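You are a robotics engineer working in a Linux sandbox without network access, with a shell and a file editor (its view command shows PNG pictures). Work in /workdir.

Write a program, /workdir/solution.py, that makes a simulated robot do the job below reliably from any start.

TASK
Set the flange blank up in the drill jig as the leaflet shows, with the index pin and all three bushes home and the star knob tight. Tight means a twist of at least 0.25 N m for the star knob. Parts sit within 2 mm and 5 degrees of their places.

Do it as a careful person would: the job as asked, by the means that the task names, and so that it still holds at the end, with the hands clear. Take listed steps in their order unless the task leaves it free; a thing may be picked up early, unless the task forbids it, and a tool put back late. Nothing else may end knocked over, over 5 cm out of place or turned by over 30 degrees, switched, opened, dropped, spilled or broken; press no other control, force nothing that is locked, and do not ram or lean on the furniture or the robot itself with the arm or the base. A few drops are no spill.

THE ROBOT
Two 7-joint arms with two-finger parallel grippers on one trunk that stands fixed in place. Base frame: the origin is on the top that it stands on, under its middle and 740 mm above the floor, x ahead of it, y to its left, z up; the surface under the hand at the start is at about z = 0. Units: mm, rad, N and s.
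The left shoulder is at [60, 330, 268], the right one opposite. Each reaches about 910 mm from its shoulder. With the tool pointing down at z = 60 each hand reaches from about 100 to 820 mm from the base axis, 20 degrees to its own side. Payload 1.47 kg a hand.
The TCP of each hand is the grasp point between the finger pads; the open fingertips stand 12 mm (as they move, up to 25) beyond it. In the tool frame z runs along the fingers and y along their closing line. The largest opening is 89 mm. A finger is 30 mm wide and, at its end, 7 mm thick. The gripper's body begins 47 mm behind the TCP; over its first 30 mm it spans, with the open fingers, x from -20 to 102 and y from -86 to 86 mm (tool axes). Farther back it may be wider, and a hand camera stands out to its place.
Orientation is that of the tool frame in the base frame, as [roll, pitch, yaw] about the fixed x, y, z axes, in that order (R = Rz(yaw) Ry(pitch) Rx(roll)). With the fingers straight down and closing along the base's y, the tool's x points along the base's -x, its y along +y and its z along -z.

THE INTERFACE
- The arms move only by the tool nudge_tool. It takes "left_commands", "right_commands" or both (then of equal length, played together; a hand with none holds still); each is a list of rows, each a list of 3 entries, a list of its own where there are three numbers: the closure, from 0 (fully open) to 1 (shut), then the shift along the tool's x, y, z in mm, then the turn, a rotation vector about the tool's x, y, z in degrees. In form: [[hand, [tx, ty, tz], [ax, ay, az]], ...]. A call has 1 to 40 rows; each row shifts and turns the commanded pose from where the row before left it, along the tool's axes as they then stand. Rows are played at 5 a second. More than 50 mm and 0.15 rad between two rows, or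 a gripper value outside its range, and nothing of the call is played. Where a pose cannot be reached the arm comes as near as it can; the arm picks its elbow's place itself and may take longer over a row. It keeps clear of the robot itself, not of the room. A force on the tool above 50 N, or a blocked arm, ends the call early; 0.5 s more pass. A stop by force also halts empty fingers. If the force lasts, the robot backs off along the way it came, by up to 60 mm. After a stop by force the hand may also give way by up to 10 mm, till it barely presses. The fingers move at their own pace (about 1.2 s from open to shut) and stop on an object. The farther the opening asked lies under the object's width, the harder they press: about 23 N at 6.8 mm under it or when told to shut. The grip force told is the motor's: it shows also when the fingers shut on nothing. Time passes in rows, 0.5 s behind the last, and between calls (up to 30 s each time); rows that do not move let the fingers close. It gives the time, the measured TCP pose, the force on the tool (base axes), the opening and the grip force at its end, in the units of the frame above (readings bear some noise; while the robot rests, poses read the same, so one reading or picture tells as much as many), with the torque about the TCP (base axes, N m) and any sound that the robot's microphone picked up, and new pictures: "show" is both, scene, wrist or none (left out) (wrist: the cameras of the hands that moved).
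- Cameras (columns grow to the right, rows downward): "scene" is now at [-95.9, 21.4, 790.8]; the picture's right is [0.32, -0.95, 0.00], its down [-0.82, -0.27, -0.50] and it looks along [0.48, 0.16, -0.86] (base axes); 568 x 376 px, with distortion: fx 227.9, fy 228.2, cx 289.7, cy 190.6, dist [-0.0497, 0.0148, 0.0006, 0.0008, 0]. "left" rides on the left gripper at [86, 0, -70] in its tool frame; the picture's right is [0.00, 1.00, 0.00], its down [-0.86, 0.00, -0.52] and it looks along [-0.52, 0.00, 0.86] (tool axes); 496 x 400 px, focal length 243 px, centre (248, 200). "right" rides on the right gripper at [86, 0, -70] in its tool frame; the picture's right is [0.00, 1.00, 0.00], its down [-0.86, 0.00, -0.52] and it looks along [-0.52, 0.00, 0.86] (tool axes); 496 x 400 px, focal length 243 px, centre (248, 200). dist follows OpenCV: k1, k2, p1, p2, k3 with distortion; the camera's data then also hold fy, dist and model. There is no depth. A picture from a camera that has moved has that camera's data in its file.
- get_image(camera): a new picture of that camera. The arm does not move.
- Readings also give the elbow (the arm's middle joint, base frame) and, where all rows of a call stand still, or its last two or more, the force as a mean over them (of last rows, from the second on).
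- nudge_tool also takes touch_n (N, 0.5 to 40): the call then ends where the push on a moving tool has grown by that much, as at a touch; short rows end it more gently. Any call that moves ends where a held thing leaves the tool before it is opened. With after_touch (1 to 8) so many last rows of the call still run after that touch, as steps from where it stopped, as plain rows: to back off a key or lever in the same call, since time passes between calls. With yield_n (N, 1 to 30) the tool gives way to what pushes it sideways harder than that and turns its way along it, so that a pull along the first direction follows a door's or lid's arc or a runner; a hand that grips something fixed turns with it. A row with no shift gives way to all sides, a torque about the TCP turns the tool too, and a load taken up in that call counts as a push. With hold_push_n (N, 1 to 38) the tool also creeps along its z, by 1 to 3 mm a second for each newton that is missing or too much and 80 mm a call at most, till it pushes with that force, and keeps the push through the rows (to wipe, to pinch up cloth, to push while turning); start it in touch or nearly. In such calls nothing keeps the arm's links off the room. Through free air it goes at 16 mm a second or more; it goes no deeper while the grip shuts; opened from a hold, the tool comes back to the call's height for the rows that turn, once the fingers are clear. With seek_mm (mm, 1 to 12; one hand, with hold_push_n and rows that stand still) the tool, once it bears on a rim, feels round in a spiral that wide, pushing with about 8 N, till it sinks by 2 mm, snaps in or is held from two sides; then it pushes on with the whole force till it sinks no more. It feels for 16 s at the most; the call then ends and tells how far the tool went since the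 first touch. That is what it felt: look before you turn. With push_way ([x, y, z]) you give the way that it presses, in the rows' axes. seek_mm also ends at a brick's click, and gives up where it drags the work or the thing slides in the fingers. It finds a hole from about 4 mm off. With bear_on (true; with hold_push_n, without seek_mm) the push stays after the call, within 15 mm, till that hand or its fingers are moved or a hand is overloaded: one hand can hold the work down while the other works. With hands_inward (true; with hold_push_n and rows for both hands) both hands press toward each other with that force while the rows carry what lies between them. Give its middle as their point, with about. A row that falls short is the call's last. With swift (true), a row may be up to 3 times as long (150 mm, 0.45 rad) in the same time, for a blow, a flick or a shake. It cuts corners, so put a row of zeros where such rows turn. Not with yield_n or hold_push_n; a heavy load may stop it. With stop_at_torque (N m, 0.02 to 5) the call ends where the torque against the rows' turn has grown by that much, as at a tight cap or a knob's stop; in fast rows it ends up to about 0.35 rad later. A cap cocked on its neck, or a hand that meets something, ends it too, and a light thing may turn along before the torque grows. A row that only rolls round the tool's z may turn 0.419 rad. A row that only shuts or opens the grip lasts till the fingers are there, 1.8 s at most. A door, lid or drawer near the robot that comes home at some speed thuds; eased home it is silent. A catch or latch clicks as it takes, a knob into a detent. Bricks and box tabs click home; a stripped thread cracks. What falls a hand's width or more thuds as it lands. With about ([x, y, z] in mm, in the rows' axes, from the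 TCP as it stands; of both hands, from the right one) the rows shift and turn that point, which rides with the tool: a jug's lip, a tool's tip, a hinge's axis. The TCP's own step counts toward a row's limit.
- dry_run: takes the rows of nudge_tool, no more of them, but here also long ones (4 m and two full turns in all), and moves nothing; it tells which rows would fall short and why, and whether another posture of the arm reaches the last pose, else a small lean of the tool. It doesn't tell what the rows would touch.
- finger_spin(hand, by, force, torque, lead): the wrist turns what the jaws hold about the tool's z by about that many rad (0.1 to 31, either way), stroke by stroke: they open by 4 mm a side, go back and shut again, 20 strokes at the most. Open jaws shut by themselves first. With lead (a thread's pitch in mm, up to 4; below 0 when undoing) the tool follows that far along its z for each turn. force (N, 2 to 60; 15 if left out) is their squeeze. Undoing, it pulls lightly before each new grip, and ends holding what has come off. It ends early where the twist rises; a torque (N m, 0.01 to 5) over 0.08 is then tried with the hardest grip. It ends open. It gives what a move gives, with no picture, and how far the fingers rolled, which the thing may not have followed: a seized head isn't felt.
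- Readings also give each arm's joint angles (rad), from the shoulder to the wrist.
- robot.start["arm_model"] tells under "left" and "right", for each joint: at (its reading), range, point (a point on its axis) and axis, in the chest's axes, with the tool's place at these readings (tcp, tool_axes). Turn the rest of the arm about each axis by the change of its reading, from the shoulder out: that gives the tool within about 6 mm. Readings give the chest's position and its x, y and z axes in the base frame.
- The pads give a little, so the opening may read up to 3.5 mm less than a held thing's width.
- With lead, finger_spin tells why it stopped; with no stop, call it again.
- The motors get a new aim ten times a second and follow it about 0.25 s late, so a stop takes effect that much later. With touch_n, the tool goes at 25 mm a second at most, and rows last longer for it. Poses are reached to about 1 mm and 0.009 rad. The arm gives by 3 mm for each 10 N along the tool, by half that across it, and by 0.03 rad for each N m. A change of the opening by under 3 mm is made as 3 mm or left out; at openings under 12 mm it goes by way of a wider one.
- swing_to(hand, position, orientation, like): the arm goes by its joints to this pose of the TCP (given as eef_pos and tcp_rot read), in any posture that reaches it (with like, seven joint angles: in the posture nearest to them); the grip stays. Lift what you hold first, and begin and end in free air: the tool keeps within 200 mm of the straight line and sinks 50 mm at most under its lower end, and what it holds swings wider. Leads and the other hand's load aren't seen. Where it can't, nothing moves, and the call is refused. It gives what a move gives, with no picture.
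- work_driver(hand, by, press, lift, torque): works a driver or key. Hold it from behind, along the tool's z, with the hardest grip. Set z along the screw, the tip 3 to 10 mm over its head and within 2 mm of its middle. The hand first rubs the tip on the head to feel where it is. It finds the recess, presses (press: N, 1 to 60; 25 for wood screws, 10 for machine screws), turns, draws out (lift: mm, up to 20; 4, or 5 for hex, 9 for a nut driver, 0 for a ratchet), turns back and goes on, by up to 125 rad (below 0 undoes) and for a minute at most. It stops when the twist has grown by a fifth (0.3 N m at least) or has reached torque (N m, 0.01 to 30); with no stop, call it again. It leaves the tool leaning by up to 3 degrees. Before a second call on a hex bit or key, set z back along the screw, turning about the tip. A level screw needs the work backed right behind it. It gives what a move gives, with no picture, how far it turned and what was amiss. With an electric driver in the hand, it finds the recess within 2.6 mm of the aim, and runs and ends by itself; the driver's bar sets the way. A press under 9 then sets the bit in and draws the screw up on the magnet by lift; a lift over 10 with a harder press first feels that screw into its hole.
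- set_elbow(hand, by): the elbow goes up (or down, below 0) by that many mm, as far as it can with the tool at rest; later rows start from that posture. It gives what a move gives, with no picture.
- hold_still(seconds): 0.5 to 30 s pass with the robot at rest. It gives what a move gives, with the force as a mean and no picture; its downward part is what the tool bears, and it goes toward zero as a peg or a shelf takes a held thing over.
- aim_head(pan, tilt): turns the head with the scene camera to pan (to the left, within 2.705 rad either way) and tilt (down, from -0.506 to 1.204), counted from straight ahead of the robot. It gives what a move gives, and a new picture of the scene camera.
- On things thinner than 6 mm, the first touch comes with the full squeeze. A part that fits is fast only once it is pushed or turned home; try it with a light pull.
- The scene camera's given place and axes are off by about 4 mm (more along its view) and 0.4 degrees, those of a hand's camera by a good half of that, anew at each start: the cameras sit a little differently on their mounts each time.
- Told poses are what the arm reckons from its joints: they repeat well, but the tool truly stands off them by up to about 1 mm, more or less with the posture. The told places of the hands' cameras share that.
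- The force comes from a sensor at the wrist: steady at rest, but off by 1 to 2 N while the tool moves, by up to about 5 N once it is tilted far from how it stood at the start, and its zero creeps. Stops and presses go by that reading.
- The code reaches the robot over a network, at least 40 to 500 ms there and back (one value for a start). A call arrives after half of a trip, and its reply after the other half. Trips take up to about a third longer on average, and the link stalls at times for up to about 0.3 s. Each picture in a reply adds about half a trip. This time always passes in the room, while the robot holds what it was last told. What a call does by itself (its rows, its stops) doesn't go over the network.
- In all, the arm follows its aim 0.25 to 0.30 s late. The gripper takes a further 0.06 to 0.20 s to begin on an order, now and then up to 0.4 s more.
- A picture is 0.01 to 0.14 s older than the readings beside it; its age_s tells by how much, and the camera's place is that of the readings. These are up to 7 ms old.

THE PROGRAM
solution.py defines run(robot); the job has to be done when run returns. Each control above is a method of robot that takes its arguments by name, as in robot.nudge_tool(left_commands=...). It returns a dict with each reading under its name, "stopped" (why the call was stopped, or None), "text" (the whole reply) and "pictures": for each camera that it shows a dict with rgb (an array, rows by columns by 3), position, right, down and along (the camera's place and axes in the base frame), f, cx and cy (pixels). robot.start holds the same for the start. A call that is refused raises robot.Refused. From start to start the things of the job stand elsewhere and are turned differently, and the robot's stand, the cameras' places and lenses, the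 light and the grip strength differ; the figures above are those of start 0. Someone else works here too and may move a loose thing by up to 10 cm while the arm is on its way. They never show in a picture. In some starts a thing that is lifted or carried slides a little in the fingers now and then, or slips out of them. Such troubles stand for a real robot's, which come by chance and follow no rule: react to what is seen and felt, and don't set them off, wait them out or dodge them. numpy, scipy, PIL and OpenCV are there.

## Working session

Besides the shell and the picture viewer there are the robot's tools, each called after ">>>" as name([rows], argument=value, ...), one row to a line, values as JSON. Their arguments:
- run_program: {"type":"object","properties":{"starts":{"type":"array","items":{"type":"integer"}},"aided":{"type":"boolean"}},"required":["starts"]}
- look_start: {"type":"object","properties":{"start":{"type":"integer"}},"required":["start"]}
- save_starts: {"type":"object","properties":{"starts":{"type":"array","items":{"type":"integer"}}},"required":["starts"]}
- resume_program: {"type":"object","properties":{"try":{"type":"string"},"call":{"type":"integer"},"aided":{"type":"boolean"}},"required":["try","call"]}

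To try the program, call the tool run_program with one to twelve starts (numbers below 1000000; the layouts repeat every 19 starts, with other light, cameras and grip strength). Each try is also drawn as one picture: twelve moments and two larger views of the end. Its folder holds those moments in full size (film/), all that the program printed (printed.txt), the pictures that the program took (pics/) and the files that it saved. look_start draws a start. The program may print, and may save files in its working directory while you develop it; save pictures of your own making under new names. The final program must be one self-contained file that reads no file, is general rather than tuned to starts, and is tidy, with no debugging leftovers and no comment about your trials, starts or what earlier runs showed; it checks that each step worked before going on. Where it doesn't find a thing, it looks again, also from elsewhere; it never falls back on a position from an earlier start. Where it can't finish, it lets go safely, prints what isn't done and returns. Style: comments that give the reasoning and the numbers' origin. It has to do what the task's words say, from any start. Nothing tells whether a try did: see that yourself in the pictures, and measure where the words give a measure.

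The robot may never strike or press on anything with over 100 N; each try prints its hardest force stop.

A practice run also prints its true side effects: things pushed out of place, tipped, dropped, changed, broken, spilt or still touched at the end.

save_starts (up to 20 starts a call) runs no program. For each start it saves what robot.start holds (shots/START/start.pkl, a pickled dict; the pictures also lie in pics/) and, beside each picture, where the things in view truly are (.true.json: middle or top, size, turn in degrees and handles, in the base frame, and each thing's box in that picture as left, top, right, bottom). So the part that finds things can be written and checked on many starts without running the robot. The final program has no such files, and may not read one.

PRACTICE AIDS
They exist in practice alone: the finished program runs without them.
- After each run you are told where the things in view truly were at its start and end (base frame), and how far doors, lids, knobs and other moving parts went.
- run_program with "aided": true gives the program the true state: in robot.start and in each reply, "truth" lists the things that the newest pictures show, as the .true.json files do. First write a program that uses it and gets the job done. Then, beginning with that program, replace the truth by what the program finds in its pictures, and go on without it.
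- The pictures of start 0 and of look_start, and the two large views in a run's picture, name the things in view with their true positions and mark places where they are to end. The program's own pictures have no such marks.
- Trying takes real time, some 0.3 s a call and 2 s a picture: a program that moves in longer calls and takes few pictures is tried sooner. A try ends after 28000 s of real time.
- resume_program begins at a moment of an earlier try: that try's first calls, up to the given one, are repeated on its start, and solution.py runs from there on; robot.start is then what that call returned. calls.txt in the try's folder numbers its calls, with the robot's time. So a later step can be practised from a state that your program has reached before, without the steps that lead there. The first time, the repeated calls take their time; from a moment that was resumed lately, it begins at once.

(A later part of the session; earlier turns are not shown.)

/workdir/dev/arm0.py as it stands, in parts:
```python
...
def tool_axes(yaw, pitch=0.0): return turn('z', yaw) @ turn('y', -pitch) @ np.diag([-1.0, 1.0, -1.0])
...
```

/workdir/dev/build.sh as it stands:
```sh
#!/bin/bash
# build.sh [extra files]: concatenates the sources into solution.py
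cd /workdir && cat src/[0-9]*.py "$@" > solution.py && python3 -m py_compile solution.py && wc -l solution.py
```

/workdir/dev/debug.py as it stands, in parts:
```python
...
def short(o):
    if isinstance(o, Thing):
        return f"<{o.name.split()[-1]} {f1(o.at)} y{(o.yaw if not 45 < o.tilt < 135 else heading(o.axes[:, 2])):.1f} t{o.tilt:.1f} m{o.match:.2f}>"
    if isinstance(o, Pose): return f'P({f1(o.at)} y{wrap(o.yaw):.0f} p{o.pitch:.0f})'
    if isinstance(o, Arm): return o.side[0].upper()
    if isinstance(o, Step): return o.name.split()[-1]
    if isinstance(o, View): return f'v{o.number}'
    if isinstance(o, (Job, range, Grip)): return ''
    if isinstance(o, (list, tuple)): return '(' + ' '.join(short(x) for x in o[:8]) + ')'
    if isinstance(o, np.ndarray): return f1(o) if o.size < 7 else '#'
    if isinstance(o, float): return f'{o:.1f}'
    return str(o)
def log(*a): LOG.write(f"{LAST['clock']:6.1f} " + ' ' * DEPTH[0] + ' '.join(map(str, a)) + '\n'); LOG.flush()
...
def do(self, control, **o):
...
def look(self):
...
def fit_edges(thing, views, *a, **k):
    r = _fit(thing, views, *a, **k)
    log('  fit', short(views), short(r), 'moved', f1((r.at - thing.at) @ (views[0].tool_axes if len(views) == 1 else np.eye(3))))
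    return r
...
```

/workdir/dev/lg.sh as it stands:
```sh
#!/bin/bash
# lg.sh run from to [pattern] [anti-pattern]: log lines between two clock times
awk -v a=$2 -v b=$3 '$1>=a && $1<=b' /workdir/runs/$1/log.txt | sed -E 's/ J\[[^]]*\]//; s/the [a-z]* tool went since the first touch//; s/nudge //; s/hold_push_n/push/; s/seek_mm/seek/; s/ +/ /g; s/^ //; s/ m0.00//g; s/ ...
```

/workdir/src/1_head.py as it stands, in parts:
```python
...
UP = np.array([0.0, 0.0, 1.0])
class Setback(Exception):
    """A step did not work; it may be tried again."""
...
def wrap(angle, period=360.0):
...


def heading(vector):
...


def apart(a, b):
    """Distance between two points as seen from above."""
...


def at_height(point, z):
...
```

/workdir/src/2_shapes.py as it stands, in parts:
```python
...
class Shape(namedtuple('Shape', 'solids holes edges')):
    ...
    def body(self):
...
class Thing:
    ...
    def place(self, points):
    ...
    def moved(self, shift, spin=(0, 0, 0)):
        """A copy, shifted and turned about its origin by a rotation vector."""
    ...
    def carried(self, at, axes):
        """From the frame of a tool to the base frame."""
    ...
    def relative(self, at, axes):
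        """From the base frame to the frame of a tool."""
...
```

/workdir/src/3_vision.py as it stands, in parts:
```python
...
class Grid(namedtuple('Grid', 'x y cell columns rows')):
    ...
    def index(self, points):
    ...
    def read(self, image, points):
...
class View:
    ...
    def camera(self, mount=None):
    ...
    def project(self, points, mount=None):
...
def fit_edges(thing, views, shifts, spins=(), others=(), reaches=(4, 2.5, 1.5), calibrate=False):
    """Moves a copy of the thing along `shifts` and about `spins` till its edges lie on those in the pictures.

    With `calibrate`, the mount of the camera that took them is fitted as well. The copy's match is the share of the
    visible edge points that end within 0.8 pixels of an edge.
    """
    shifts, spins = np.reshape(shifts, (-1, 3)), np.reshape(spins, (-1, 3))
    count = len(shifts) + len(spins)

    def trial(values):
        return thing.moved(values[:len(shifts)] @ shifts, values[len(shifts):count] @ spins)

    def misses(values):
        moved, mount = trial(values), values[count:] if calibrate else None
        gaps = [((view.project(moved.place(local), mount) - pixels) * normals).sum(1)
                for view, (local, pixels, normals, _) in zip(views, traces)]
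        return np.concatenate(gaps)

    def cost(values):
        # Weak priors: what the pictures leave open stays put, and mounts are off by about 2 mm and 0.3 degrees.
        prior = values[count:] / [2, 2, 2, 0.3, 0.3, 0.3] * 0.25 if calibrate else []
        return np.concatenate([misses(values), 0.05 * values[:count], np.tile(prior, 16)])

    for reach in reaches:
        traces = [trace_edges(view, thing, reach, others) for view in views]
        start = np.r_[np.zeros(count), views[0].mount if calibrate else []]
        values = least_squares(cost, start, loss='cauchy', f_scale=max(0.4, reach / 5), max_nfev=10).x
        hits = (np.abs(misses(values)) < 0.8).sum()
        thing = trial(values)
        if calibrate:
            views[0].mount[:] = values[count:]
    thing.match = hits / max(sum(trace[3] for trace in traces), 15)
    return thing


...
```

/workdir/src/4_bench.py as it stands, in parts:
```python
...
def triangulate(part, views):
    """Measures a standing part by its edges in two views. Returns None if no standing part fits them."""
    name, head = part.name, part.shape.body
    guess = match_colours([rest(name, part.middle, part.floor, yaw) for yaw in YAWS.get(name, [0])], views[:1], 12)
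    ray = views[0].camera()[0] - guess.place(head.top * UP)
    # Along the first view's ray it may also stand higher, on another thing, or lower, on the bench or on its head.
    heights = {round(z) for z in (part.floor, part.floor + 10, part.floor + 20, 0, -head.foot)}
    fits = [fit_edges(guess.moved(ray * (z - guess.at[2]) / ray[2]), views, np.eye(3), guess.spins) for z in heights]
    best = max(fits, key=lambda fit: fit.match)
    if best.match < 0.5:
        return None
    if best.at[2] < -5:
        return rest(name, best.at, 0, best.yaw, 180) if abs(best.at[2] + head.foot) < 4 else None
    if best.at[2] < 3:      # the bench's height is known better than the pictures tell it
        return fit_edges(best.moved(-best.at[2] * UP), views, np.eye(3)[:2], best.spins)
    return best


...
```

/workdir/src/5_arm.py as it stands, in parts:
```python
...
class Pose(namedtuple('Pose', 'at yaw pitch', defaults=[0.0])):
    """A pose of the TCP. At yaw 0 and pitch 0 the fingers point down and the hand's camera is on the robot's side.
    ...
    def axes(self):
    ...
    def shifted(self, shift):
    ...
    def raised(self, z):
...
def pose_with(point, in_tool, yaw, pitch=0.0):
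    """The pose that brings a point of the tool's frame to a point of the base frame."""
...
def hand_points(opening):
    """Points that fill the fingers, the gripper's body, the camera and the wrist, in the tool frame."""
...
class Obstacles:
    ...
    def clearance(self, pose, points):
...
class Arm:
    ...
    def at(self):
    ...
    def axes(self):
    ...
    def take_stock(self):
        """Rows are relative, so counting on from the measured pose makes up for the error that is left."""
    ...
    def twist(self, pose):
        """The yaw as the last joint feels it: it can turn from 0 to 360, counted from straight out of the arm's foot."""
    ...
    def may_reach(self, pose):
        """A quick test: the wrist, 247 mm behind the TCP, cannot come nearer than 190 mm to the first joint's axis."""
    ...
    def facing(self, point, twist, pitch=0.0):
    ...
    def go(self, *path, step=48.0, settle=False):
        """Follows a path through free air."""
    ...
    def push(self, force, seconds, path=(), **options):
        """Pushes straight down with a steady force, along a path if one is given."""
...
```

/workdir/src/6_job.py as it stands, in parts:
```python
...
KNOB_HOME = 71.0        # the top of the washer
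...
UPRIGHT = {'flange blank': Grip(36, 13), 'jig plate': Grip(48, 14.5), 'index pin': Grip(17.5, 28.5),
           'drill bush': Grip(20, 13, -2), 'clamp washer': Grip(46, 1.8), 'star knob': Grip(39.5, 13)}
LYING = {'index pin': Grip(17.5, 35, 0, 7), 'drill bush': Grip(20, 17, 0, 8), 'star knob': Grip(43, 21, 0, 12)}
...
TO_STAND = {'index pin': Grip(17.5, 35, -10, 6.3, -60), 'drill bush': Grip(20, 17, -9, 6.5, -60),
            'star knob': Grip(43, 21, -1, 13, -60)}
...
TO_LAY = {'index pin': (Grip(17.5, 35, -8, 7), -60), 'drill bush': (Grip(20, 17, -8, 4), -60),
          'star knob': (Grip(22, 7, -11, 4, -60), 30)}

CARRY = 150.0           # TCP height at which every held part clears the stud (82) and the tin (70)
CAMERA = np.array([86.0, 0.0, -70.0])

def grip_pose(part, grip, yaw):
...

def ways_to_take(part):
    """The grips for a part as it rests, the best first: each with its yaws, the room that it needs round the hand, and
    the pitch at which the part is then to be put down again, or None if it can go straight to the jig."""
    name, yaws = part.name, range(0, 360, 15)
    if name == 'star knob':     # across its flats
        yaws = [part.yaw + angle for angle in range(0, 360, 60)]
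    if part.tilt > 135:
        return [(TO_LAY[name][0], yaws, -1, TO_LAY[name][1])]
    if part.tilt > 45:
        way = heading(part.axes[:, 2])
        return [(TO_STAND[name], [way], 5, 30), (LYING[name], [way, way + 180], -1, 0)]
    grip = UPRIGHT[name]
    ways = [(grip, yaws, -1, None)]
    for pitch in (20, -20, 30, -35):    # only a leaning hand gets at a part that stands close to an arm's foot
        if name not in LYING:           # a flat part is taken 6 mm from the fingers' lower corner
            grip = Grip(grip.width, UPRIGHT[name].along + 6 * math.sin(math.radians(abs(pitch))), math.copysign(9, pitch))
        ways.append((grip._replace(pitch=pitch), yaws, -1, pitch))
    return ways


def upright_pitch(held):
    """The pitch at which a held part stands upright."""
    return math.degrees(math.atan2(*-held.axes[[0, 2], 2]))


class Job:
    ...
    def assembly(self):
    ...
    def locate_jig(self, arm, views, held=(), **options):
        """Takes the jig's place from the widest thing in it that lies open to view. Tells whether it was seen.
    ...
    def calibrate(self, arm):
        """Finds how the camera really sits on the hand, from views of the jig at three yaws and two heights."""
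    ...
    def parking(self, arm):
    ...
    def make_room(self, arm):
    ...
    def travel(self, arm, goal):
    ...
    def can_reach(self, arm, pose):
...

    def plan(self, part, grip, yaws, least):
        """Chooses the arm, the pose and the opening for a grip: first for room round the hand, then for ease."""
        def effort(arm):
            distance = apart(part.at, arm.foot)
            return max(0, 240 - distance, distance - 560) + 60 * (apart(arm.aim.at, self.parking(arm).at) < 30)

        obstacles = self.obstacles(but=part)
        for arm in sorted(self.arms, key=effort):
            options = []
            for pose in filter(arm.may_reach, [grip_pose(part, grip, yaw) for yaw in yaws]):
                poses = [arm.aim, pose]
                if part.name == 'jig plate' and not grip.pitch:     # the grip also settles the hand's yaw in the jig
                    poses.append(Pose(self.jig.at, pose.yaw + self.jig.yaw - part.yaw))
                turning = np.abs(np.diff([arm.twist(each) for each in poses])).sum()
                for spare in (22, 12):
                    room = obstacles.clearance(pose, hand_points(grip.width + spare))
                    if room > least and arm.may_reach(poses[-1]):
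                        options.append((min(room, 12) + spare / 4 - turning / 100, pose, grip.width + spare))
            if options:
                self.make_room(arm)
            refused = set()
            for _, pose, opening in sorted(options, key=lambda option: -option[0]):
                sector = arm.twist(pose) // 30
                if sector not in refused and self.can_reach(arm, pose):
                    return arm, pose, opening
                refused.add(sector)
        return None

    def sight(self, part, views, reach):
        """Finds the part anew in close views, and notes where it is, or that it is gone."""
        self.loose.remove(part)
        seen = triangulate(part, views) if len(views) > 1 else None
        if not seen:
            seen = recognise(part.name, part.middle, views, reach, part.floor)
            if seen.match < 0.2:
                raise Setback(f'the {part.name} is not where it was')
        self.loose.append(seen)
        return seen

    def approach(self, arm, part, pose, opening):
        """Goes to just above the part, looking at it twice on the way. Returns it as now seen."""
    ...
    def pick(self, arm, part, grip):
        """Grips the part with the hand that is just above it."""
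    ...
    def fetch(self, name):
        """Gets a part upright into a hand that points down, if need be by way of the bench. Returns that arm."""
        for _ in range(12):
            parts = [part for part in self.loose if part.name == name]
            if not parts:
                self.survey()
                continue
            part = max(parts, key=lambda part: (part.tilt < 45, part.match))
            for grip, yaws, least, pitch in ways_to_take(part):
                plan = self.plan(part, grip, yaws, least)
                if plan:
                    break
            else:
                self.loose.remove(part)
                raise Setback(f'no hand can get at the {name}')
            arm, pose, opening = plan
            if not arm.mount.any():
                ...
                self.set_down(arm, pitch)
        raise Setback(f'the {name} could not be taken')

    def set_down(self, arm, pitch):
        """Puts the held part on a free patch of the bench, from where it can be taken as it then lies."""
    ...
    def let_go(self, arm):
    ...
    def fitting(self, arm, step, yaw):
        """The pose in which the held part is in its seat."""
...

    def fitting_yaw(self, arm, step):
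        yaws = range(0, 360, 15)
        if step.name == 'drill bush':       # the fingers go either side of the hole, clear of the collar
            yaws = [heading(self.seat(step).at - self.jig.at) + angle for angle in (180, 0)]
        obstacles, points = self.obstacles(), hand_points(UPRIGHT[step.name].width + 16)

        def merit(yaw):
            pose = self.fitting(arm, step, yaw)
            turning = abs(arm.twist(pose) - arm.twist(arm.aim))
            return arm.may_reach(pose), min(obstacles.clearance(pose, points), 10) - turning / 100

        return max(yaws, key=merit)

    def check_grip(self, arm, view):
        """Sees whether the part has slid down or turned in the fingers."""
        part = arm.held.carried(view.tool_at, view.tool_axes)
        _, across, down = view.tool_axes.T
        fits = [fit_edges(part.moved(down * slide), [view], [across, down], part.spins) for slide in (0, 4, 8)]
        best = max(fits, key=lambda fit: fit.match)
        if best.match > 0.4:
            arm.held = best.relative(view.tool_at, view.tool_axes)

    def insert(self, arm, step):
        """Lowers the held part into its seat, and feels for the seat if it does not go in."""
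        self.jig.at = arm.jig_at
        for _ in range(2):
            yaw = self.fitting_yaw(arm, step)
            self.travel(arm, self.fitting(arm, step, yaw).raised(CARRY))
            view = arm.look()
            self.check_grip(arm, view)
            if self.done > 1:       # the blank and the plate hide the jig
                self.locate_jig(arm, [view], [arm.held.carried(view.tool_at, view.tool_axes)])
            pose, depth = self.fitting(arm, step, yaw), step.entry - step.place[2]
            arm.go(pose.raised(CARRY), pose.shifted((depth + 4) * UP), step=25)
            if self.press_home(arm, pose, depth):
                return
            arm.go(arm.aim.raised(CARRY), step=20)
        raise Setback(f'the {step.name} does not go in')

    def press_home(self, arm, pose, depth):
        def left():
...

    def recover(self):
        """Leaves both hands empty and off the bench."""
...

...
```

```bash
cd /workdir && python3 - <<'E'
p='src/3_vision.py'; s=open(p).read()
s=s.replace('''The copy's match is the share of the
    visible edge points that end within 0.8 pixels of an edge.''','''The copy's match is the share of the
    visible edge points that end within 0.8 pixels of an edge, in the worst view.''')
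s=s.replace('''        gaps = [((view.project(moved.place(local), mount) - pixels) * normals).sum(1)
                for view, (local, pixels, normals, _) in zip(views, traces)]
        return np.concatenate(gaps)
''','''        return [((view.project(moved.place(local), mount) - pixels) * normals).sum(1)
                for view, (local, pixels, normals, _) in zip(views, traces)]
''')
s=s.replace("np.concatenate([misses(values), 0.05","np.concatenate([*misses(values), 0.05")
s=s.replace("        hits = (np.abs(misses(values)) < 0.8).sum()\n","        hits = [(np.abs(gaps) < 0.8).sum() for gaps in misses(values)]\n")
s=s.replace("thing.match = hits / max(sum(trace[3] for trace in traces), 15)","thing.match = min(hit / max(trace[3], 12) for hit, trace in zip(hits, traces))")
open(p,'w').write(s)

p='src/4_bench.py'; s=open(p).read()
s=s.replace("if best.match < 0.5:","if best.match < 0.4:")
open(p,'w').write(s)

p='src/6_job.py'; s=open(p).read()
old=s[s.index("def ways_to_take"):s.index("def upright_pitch")]
new='''def ways_to_take(part):
    """The ways to take a part as it rests, the best first."""
    name, yaws = part.name, range(0, 360, 15)
    if name == 'star knob':     # across its flats
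        yaws = [part.yaw + angle for angle in range(0, 360, 60)]
    if part.tilt > 135:
        return [Way(TO_LAY[name][0], yaws, TO_LAY[name][1])]
    if part.tilt > 45:          # if the leaning hand has no room, the part is first laid somewhere else
        way = heading(part.axes[:, 2])
        return [Way(TO_STAND[name], [way], 30, room=5), Way(LYING[name], [way, way + 180], 0)]
    grip = UPRIGHT[name]
    ways = [Way(grip, yaws)]
    for pitch in (20, -20, 30, -35):    # only a leaning hand gets at a part that stands close to an arm's foot
        leaning = grip._replace(pitch=pitch)
        if name not in LYING:           # a flat part is taken 6 mm from the fingers' lower corner
            leaning = leaning._replace(along=grip.along + 6 * math.sin(math.radians(abs(pitch))), aside=math.copysign(9, pitch))
        ways.append(Way(leaning, yaws, pitch))
    return ways


'''
s=s.replace(old,new)
s=s.replace('''
CARRY = 150.0 ''','''# A way to take a part: the grip, the yaws to choose from, the pitch at which the part is then put down again (None if
# it can go straight to the jig), and the room that the hand needs.
Way = namedtuple('Way', 'grip yaws release room', defaults=[None, 0])

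CARRY = 150.0 ''')
old=s[s.index("    def plan(self"):s.index("    def sight(self")]
new='''    def grips(self, arm, part, way, obstacles):
        """The poses and openings for a way to take a part: first those with room round the hand, then the nearest."""
        options = []
        for pose in filter(arm.may_reach, [grip_pose(part, way.grip, yaw) for yaw in way.yaws]):
            poses = [arm.aim, pose]
            if part.name == 'jig plate' and way.release is None:    # the grip also settles the hand's yaw in the jig
                poses.append(Pose(self.jig.at, pose.yaw + self.jig.yaw - part.yaw))
            turning = np.abs(np.diff([arm.twist(each) for each in poses])).sum()
            for spare in (22, 12):
                room = obstacles.clearance(pose, hand_points(way.grip.width + spare))
                if room >= way.room and arm.may_reach(poses[-1]):
                    options.append((min(room, 12) + spare / 4 - turning / 100, pose, way.grip.width + spare))
        return [option[1:] for option in sorted(options, key=lambda option: -option[0])]

    def plan(self, part):
        """Chooses the arm, the way, the pose and the opening with which to take a part."""
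        def effort(arm):        # within 450 mm of both, the arm that is out already does it
            return max(apart(part.at, arm.foot), 450) + 60 * (apart(arm.aim.at, self.parking(arm).at) < 30)

        obstacles = self.obstacles(but=part)
        for arm in sorted(self.arms, key=effort):
            self.make_room(arm)
            for way in ways_to_take(part):
                refused = set()
                for pose, opening in self.grips(arm, part, way, obstacles):
                    sector = arm.twist(pose) // 30      # a dry run takes time, and its neighbours would fare alike
                    if sector not in refused and self.can_reach(arm, pose):
                        return arm, way, pose, opening
                    refused.add(sector)
        self.loose.remove(part)
        raise Setback(f'no hand can get at the {part.name}')

'''
s=s.replace(old,new)
old=s[s.index("            for grip, yaws, least, pitch in ways_to_take"):s.index("        raise Setback(f'the {name} could not be taken')")]
new='''            arm, way, pose, opening = self.plan(part)
            if not arm.mount.any():
                self.calibrate(arm)
                continue
            seen = self.approach(arm, part, pose, opening)
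            if np.linalg.norm(seen.middle - part.middle) < 12 and seen.axes[:, 2] @ part.axes[:, 2] > 0.9:
                self.pick(arm, seen, way.grip)
                if way.release is None:
                    return arm
                self.set_down(arm, way.release)
'''
s=s.replace(old,new)

old=s[s.index("    def fitting_yaw(self"):s.index("    def recover(self")]
new='''    def fitting_yaw(self, arm, step):
        yaws = range(0, 360, 15)
        if step.name == 'drill bush':       # the fingers go either side of the hole, clear of the collar
            yaws = [heading(self.seat(step).at - self.jig.at) + angle for angle in (180, 0)]
        elif step.name == 'star knob':      # with room for the first half turn
            return arm.facing(self.jig.at, 180).yaw + 100
        obstacles, points = self.obstacles(), hand_points(UPRIGHT[step.name].width + 16)

        def merit(yaw):
            pose = self.fitting(arm, step, yaw)
            turning = abs(arm.twist(pose) - arm.twist(arm.aim))
            return arm.may_reach(pose), min(obstacles.clearance(pose, points), 10) - turning / 100

        return max(yaws, key=merit)

    def check_grip(self, arm, view):
        """Measures where the part now sits in the fingers. Only a wide part's size tells how far away it is."""
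        part = arm.held.carried(view.tool_at, view.tool_axes)
        ray = part.place(part.shape.body.top * UP) - view.camera()[0]
        ray, across = ray / np.linalg.norm(ray), view.tool_axes[:, 1]
        shifts = [np.cross(ray, across), across] + [ray] * (part.name not in LYING)
        fits = [fit_edges(part.moved(slide * shifts[0]), [view], shifts, part.spins) for slide in (0, -3, 3, -6, 6)]
        best = max(fits, key=lambda fit: fit.match - 0.03 * np.linalg.norm(fit.at - part.at))
        if best.match > 0.4:
            arm.held = best.relative(view.tool_at, view.tool_axes)

    def insert(self, arm, step):
        """Lowers the held part into its seat."""
        self.jig.at = arm.jig_at
        yaw = self.fitting_yaw(arm, step)
        self.travel(arm, self.fitting(arm, step, yaw).raised(CARRY))
        view = arm.look()
        self.check_grip(arm, view)
        if self.done > 1:       # the blank and the plate hide the jig
            self.locate_jig(arm, [view], [arm.held.carried(view.tool_at, view.tool_axes)])
        pose, depth = self.fitting(arm, step, yaw), step.entry - step.place[2]
        arm.go(pose.raised(CARRY), pose.shifted((depth + 5) * UP), step=25)
        # The mouths are chamfered, and draw the part in if the hand gives way to them.
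        arm.push(8, 1.2 + depth / 14, yield_n=2)
        if arm.at[2] > pose.at[2] + max(depth - 2.5, 2):
            arm.push(8, 0.6, seek_mm=4)
        if arm.at[2] > pose.at[2] + 2:
            arm.push(14, 1.2 + depth / 14, yield_n=2)
        if arm.at[2] > pose.at[2] + 3.5:
            raise Setback(f'the {step.name} does not go in')

    def check_seat(self, arm, step):
        """Looks whether the part, now let go, is in its seat."""
        view = arm.look()
        if self.done > 1:       # the pin draws the plate round
            self.locate_jig(arm, [view], [self.seat(step)])
        seat = self.seat(step)
        seen = fit_edges(seat, [view], [UP, view.tool_axes[:, 1]], seat.spins, self.assembly())
        askew = abs(wrap(seen.yaw - seat.yaw)) if step.name == 'jig plate' else 0
        if seen.match < 0.3 or np.linalg.norm(seen.at - seat.at) > 2 or askew > 2.5:
            self.loose.append(seen if seen.match > 0.3 else seat)
            raise Setback(f'the {step.name} is not home')

    def tighten(self, arm, step):
        """Screws the knob down: 9 mm at a pitch of 1.5 mm, six turns."""
        foot = arm.held.carried(arm.at, arm.axes).at
        arm.push(4, 0.4, [pose_with(foot, arm.held.at, arm.aim.yaw - angle) for angle in range(21, 211, 21)])
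        arm.held = None
        arm.grip(54)
        arm.take_stock()
        arm.go(Pose(at_height(self.jig.at, arm.at[2]), arm.aim.yaw))
        for _ in range(5):
            stopped = arm.do('finger_spin', hand=arm.side, by=20, force=20, torque=0.5, lead=1.5)
            arm.take_stock()
            if stopped:
                break
        arm.closure = 1 - arm.opening / 89
        self.let_go(arm)
        self.check_seat(arm, step._replace(place=[0, 0, KNOB_HOME]))

'''
s=s.replace(old,new)
open(p,'w').write(s)

p='dev/debug.py'; s=open(p).read()
s=s.replace('''    log('  fit', short(views)''','''    if sys._getframe(1).f_code.co_name in ('locate_jig', 'check_seat'): log('  fit', short(views)''')
s=s.replace("(Job, range, Grip)","(Job, range, Grip, Way)")
open(p,'w').write(s)
E
dev/build.sh dev/debug.py
```

```text
1286 solution.py
```

>>> run_program(starts=[25,29], aided=true)

```text
start 25: the program crashed; ended at 533 s after 247 calls; force stops 8, the hardest at 55 N; side effects: dj knob is still touched; picture: runs/017_start25/film.png
truly, at the start (base frame, mm): flange blank middle [212.0, 231.0, 15.0], turned 19.0 degrees; jig plate middle [409.0, 77.0, 13.0], turned -34.0 degrees; drill bush middle [489.0, -70.0, 12.0], turned -23.0 degrees; drill bush middle [276.0, -173.0, 12.0], turned 51.0 degrees; drill bush middle [531.0, -198.0, 12.0], turned -104.0 degrees; index pin middle [364.0, -203.0, 22.0], turned 67.0 degrees; clamp washer middle [243.0, 29.0, 5.0], turned -45.0 degrees; star knob middle [133.0, -236.0, 14.0], turned 169.0 degrees; bush block middle [460.0, -320.0, 11.0], turned -90.0 degrees; flange jig leaflet middle [669.0, -17.0, 133.0], turned -87.0 degrees
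truly, at the end (base frame, mm): flange blank middle [390.0, -50.0, 41.0], turned 18.0 degrees; jig plate middle [390.0, -66.0, 49.0], turned -90.0 degrees; drill bush middle [389.0, -11.0, 48.0], turned -113.0 degrees; drill bush middle [424.0, -69.0, 48.0], turned 112.0 degrees; drill bush middle [356.0, -70.0, 48.0], turned 122.0 degrees; index pin middle [390.0, -124.0, 44.0], turned 87.0 degrees; clamp washer middle [390.0, -50.0, 66.0], turned -60.0 degrees; star knob middle [390.0, -50.0, 85.0], turned -120.0 degrees; flange jig leaflet middle [669.0, -17.0, 133.0], turned -87.0 degrees; bush block middle [460.0, -320.0, 11.0], turned -90.0 degrees
the left hand did not arrive: stopped in row 5 (left hand): the held thing left the tool; the commanded pose is now the measured one
the jig plate slipped out of the fingers
the star knob is not home
the right hand did not arrive: stopped in row 2 (right hand): the force on the tool passed its limit at 55 N (the readings are from after the stop); the commanded pose is now the measured one
the right hand did not arrive: stopped in row 2 (right hand): the force on the tool passed its limit at 51 N (the readings are from after the stop); the commanded pose is now the measured one
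the right hand did not arrive: stopped in row 2 (right hand): the force on the tool passed its limit at 52 N (the readings are from after the stop); the commanded pose is now the measured one
the right hand did not arrive: stopped in row 2 (right hand): the force on the tool passed its limit at 50 N (the readings are from after the stop); the commanded pose is now the measured one
the right hand did not arrive: stopped in row 2 (right hand): the force on the tool passed its limit at 54 N (the readings are from after the stop); the commanded pose is now the measured one
the right hand did not arrive: stopped in row 2 (right hand): the force on the tool passed its limit at 52 N (the readings are from after the stop); the commanded pose is now the measured one
the right hand did not arrive: stopped in row 2 (right hand): the force on the tool passed its limit at 50 N (the readings are from after the stop); the commanded pose is now the measured one
Traceback (most recent call last):
  File "solution.py", line 1284, in run
    try: _run(robot)
         ~~~~^^^^^^^
  File "solution.py", line 1212, in run
    job.travel(arm, job.parking(arm))
    ~~~~~~~~~~^^^^^^^^^^^^^^^^^^^^^^^
  File "solution.py", line 956, in travel
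    arm.go(*self.route(arm, goal))
    ~~~~~~^^^^^^^^^^^^^^^^^^^^^^^^
  File "solution.py", line 753, in go
    raise Setback(f'the {self.side} hand did not arrive: {stopped or "out of reach"}')
<run_path>.Setback: the right hand did not arrive: stopped in row 2 (right hand): the force on the tool passed its limit at 52 N (the readings are from after the stop); the commanded pose is now the measured one

start 29: the program ran to its end; ended at 413 s after 265 calls; force stops 0; side effects: none; picture: runs/017_start29/film.png
truly, at the start (base frame, mm): flange blank middle [131.0, 95.0, 15.0], turned -140.0 degrees; jig plate middle [229.0, 407.0, 13.0], turned 120.0 degrees; drill bush middle [379.0, 57.0, 12.0], turned -128.0 degrees; drill bush middle [266.0, -205.0, 12.0], turned -52.0 degrees; drill bush middle [292.0, -61.0, 12.0], turned -47.0 degrees; index pin middle [285.0, -162.0, 22.0], turned 60.0 degrees; clamp washer middle [368.0, 234.0, 5.0], turned 152.0 degrees; star knob middle [90.0, -204.0, 14.0], turned 147.0 degrees; flange jig leaflet middle [581.0, 41.0, 133.0], turned -89.0 degrees; bush block middle [360.0, -170.0, 11.0], turned -90.0 degrees; chip brush middle [588.0, 575.0, 6.0], turned -72.0 degrees
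truly, at the end (base frame, mm): flange blank middle [290.0, 100.0, 41.0], turned -156.0 degrees; jig plate middle [290.0, 83.0, 49.0], turned -90.0 degrees; drill bush middle [323.0, 80.0, 48.0], turned -158.0 degrees; drill bush middle [317.0, -228.0, 12.0], turned 171.0 degrees; drill bush middle [290.0, 139.0, 48.0], turned -107.0 degrees; index pin middle [290.0, 26.0, 44.0], turned 75.0 degrees; clamp washer middle [368.0, 234.0, 5.0], turned 152.0 degrees; star knob middle [90.0, -204.0, 14.0], turned 147.0 degrees
the left hand did not arrive: stopped in row 4 (left hand): the held thing left the tool; the commanded pose is now the measured one
the jig plate slipped out of the fingers
the drill bush slipped out of the fingers
something is in the way of the fingers at the drill bush
something is in the way of the fingers at the drill bush
something is in the way of the fingers at the drill bush
something is in the way of the fingers at the drill bush
something is in the way of the fingers at the drill bush
something is in the way of the fingers at the drill bush
something is in the way of the fingers at the drill bush
something is in the way of the fingers at the drill bush
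Not done: the drill bush is not fitted.
Not done: the clamp washer is not fitted.
Not done: the star knob is not fitted.
clock 412.6
```

```bash
cd /workdir; grep -n '!!' runs/017_start25/log.txt | head -4 | cut -c1-120; T=$(grep '> tighten' runs/017_start25/log.txt | head -1 | awk '{print $1}'); W=230 dev/lg.sh 017_start25 $(echo "$T-14" | bc) 490 '.' 'look' | head -40
```

```text
90: 109.4  !! insert the left hand did not arrive: stopped in row 5 (left hand): the held thing left the tool; the comma
93: 111.5  !! set_down the jig plate slipped out of the fingers
333: 515.0   !! check_seat the star knob is not home
349: 525.5  !! insert the right hand did not arrive: stopped in row 2 (right hand): the force on the tool passed its limbash: bc: command not found
```

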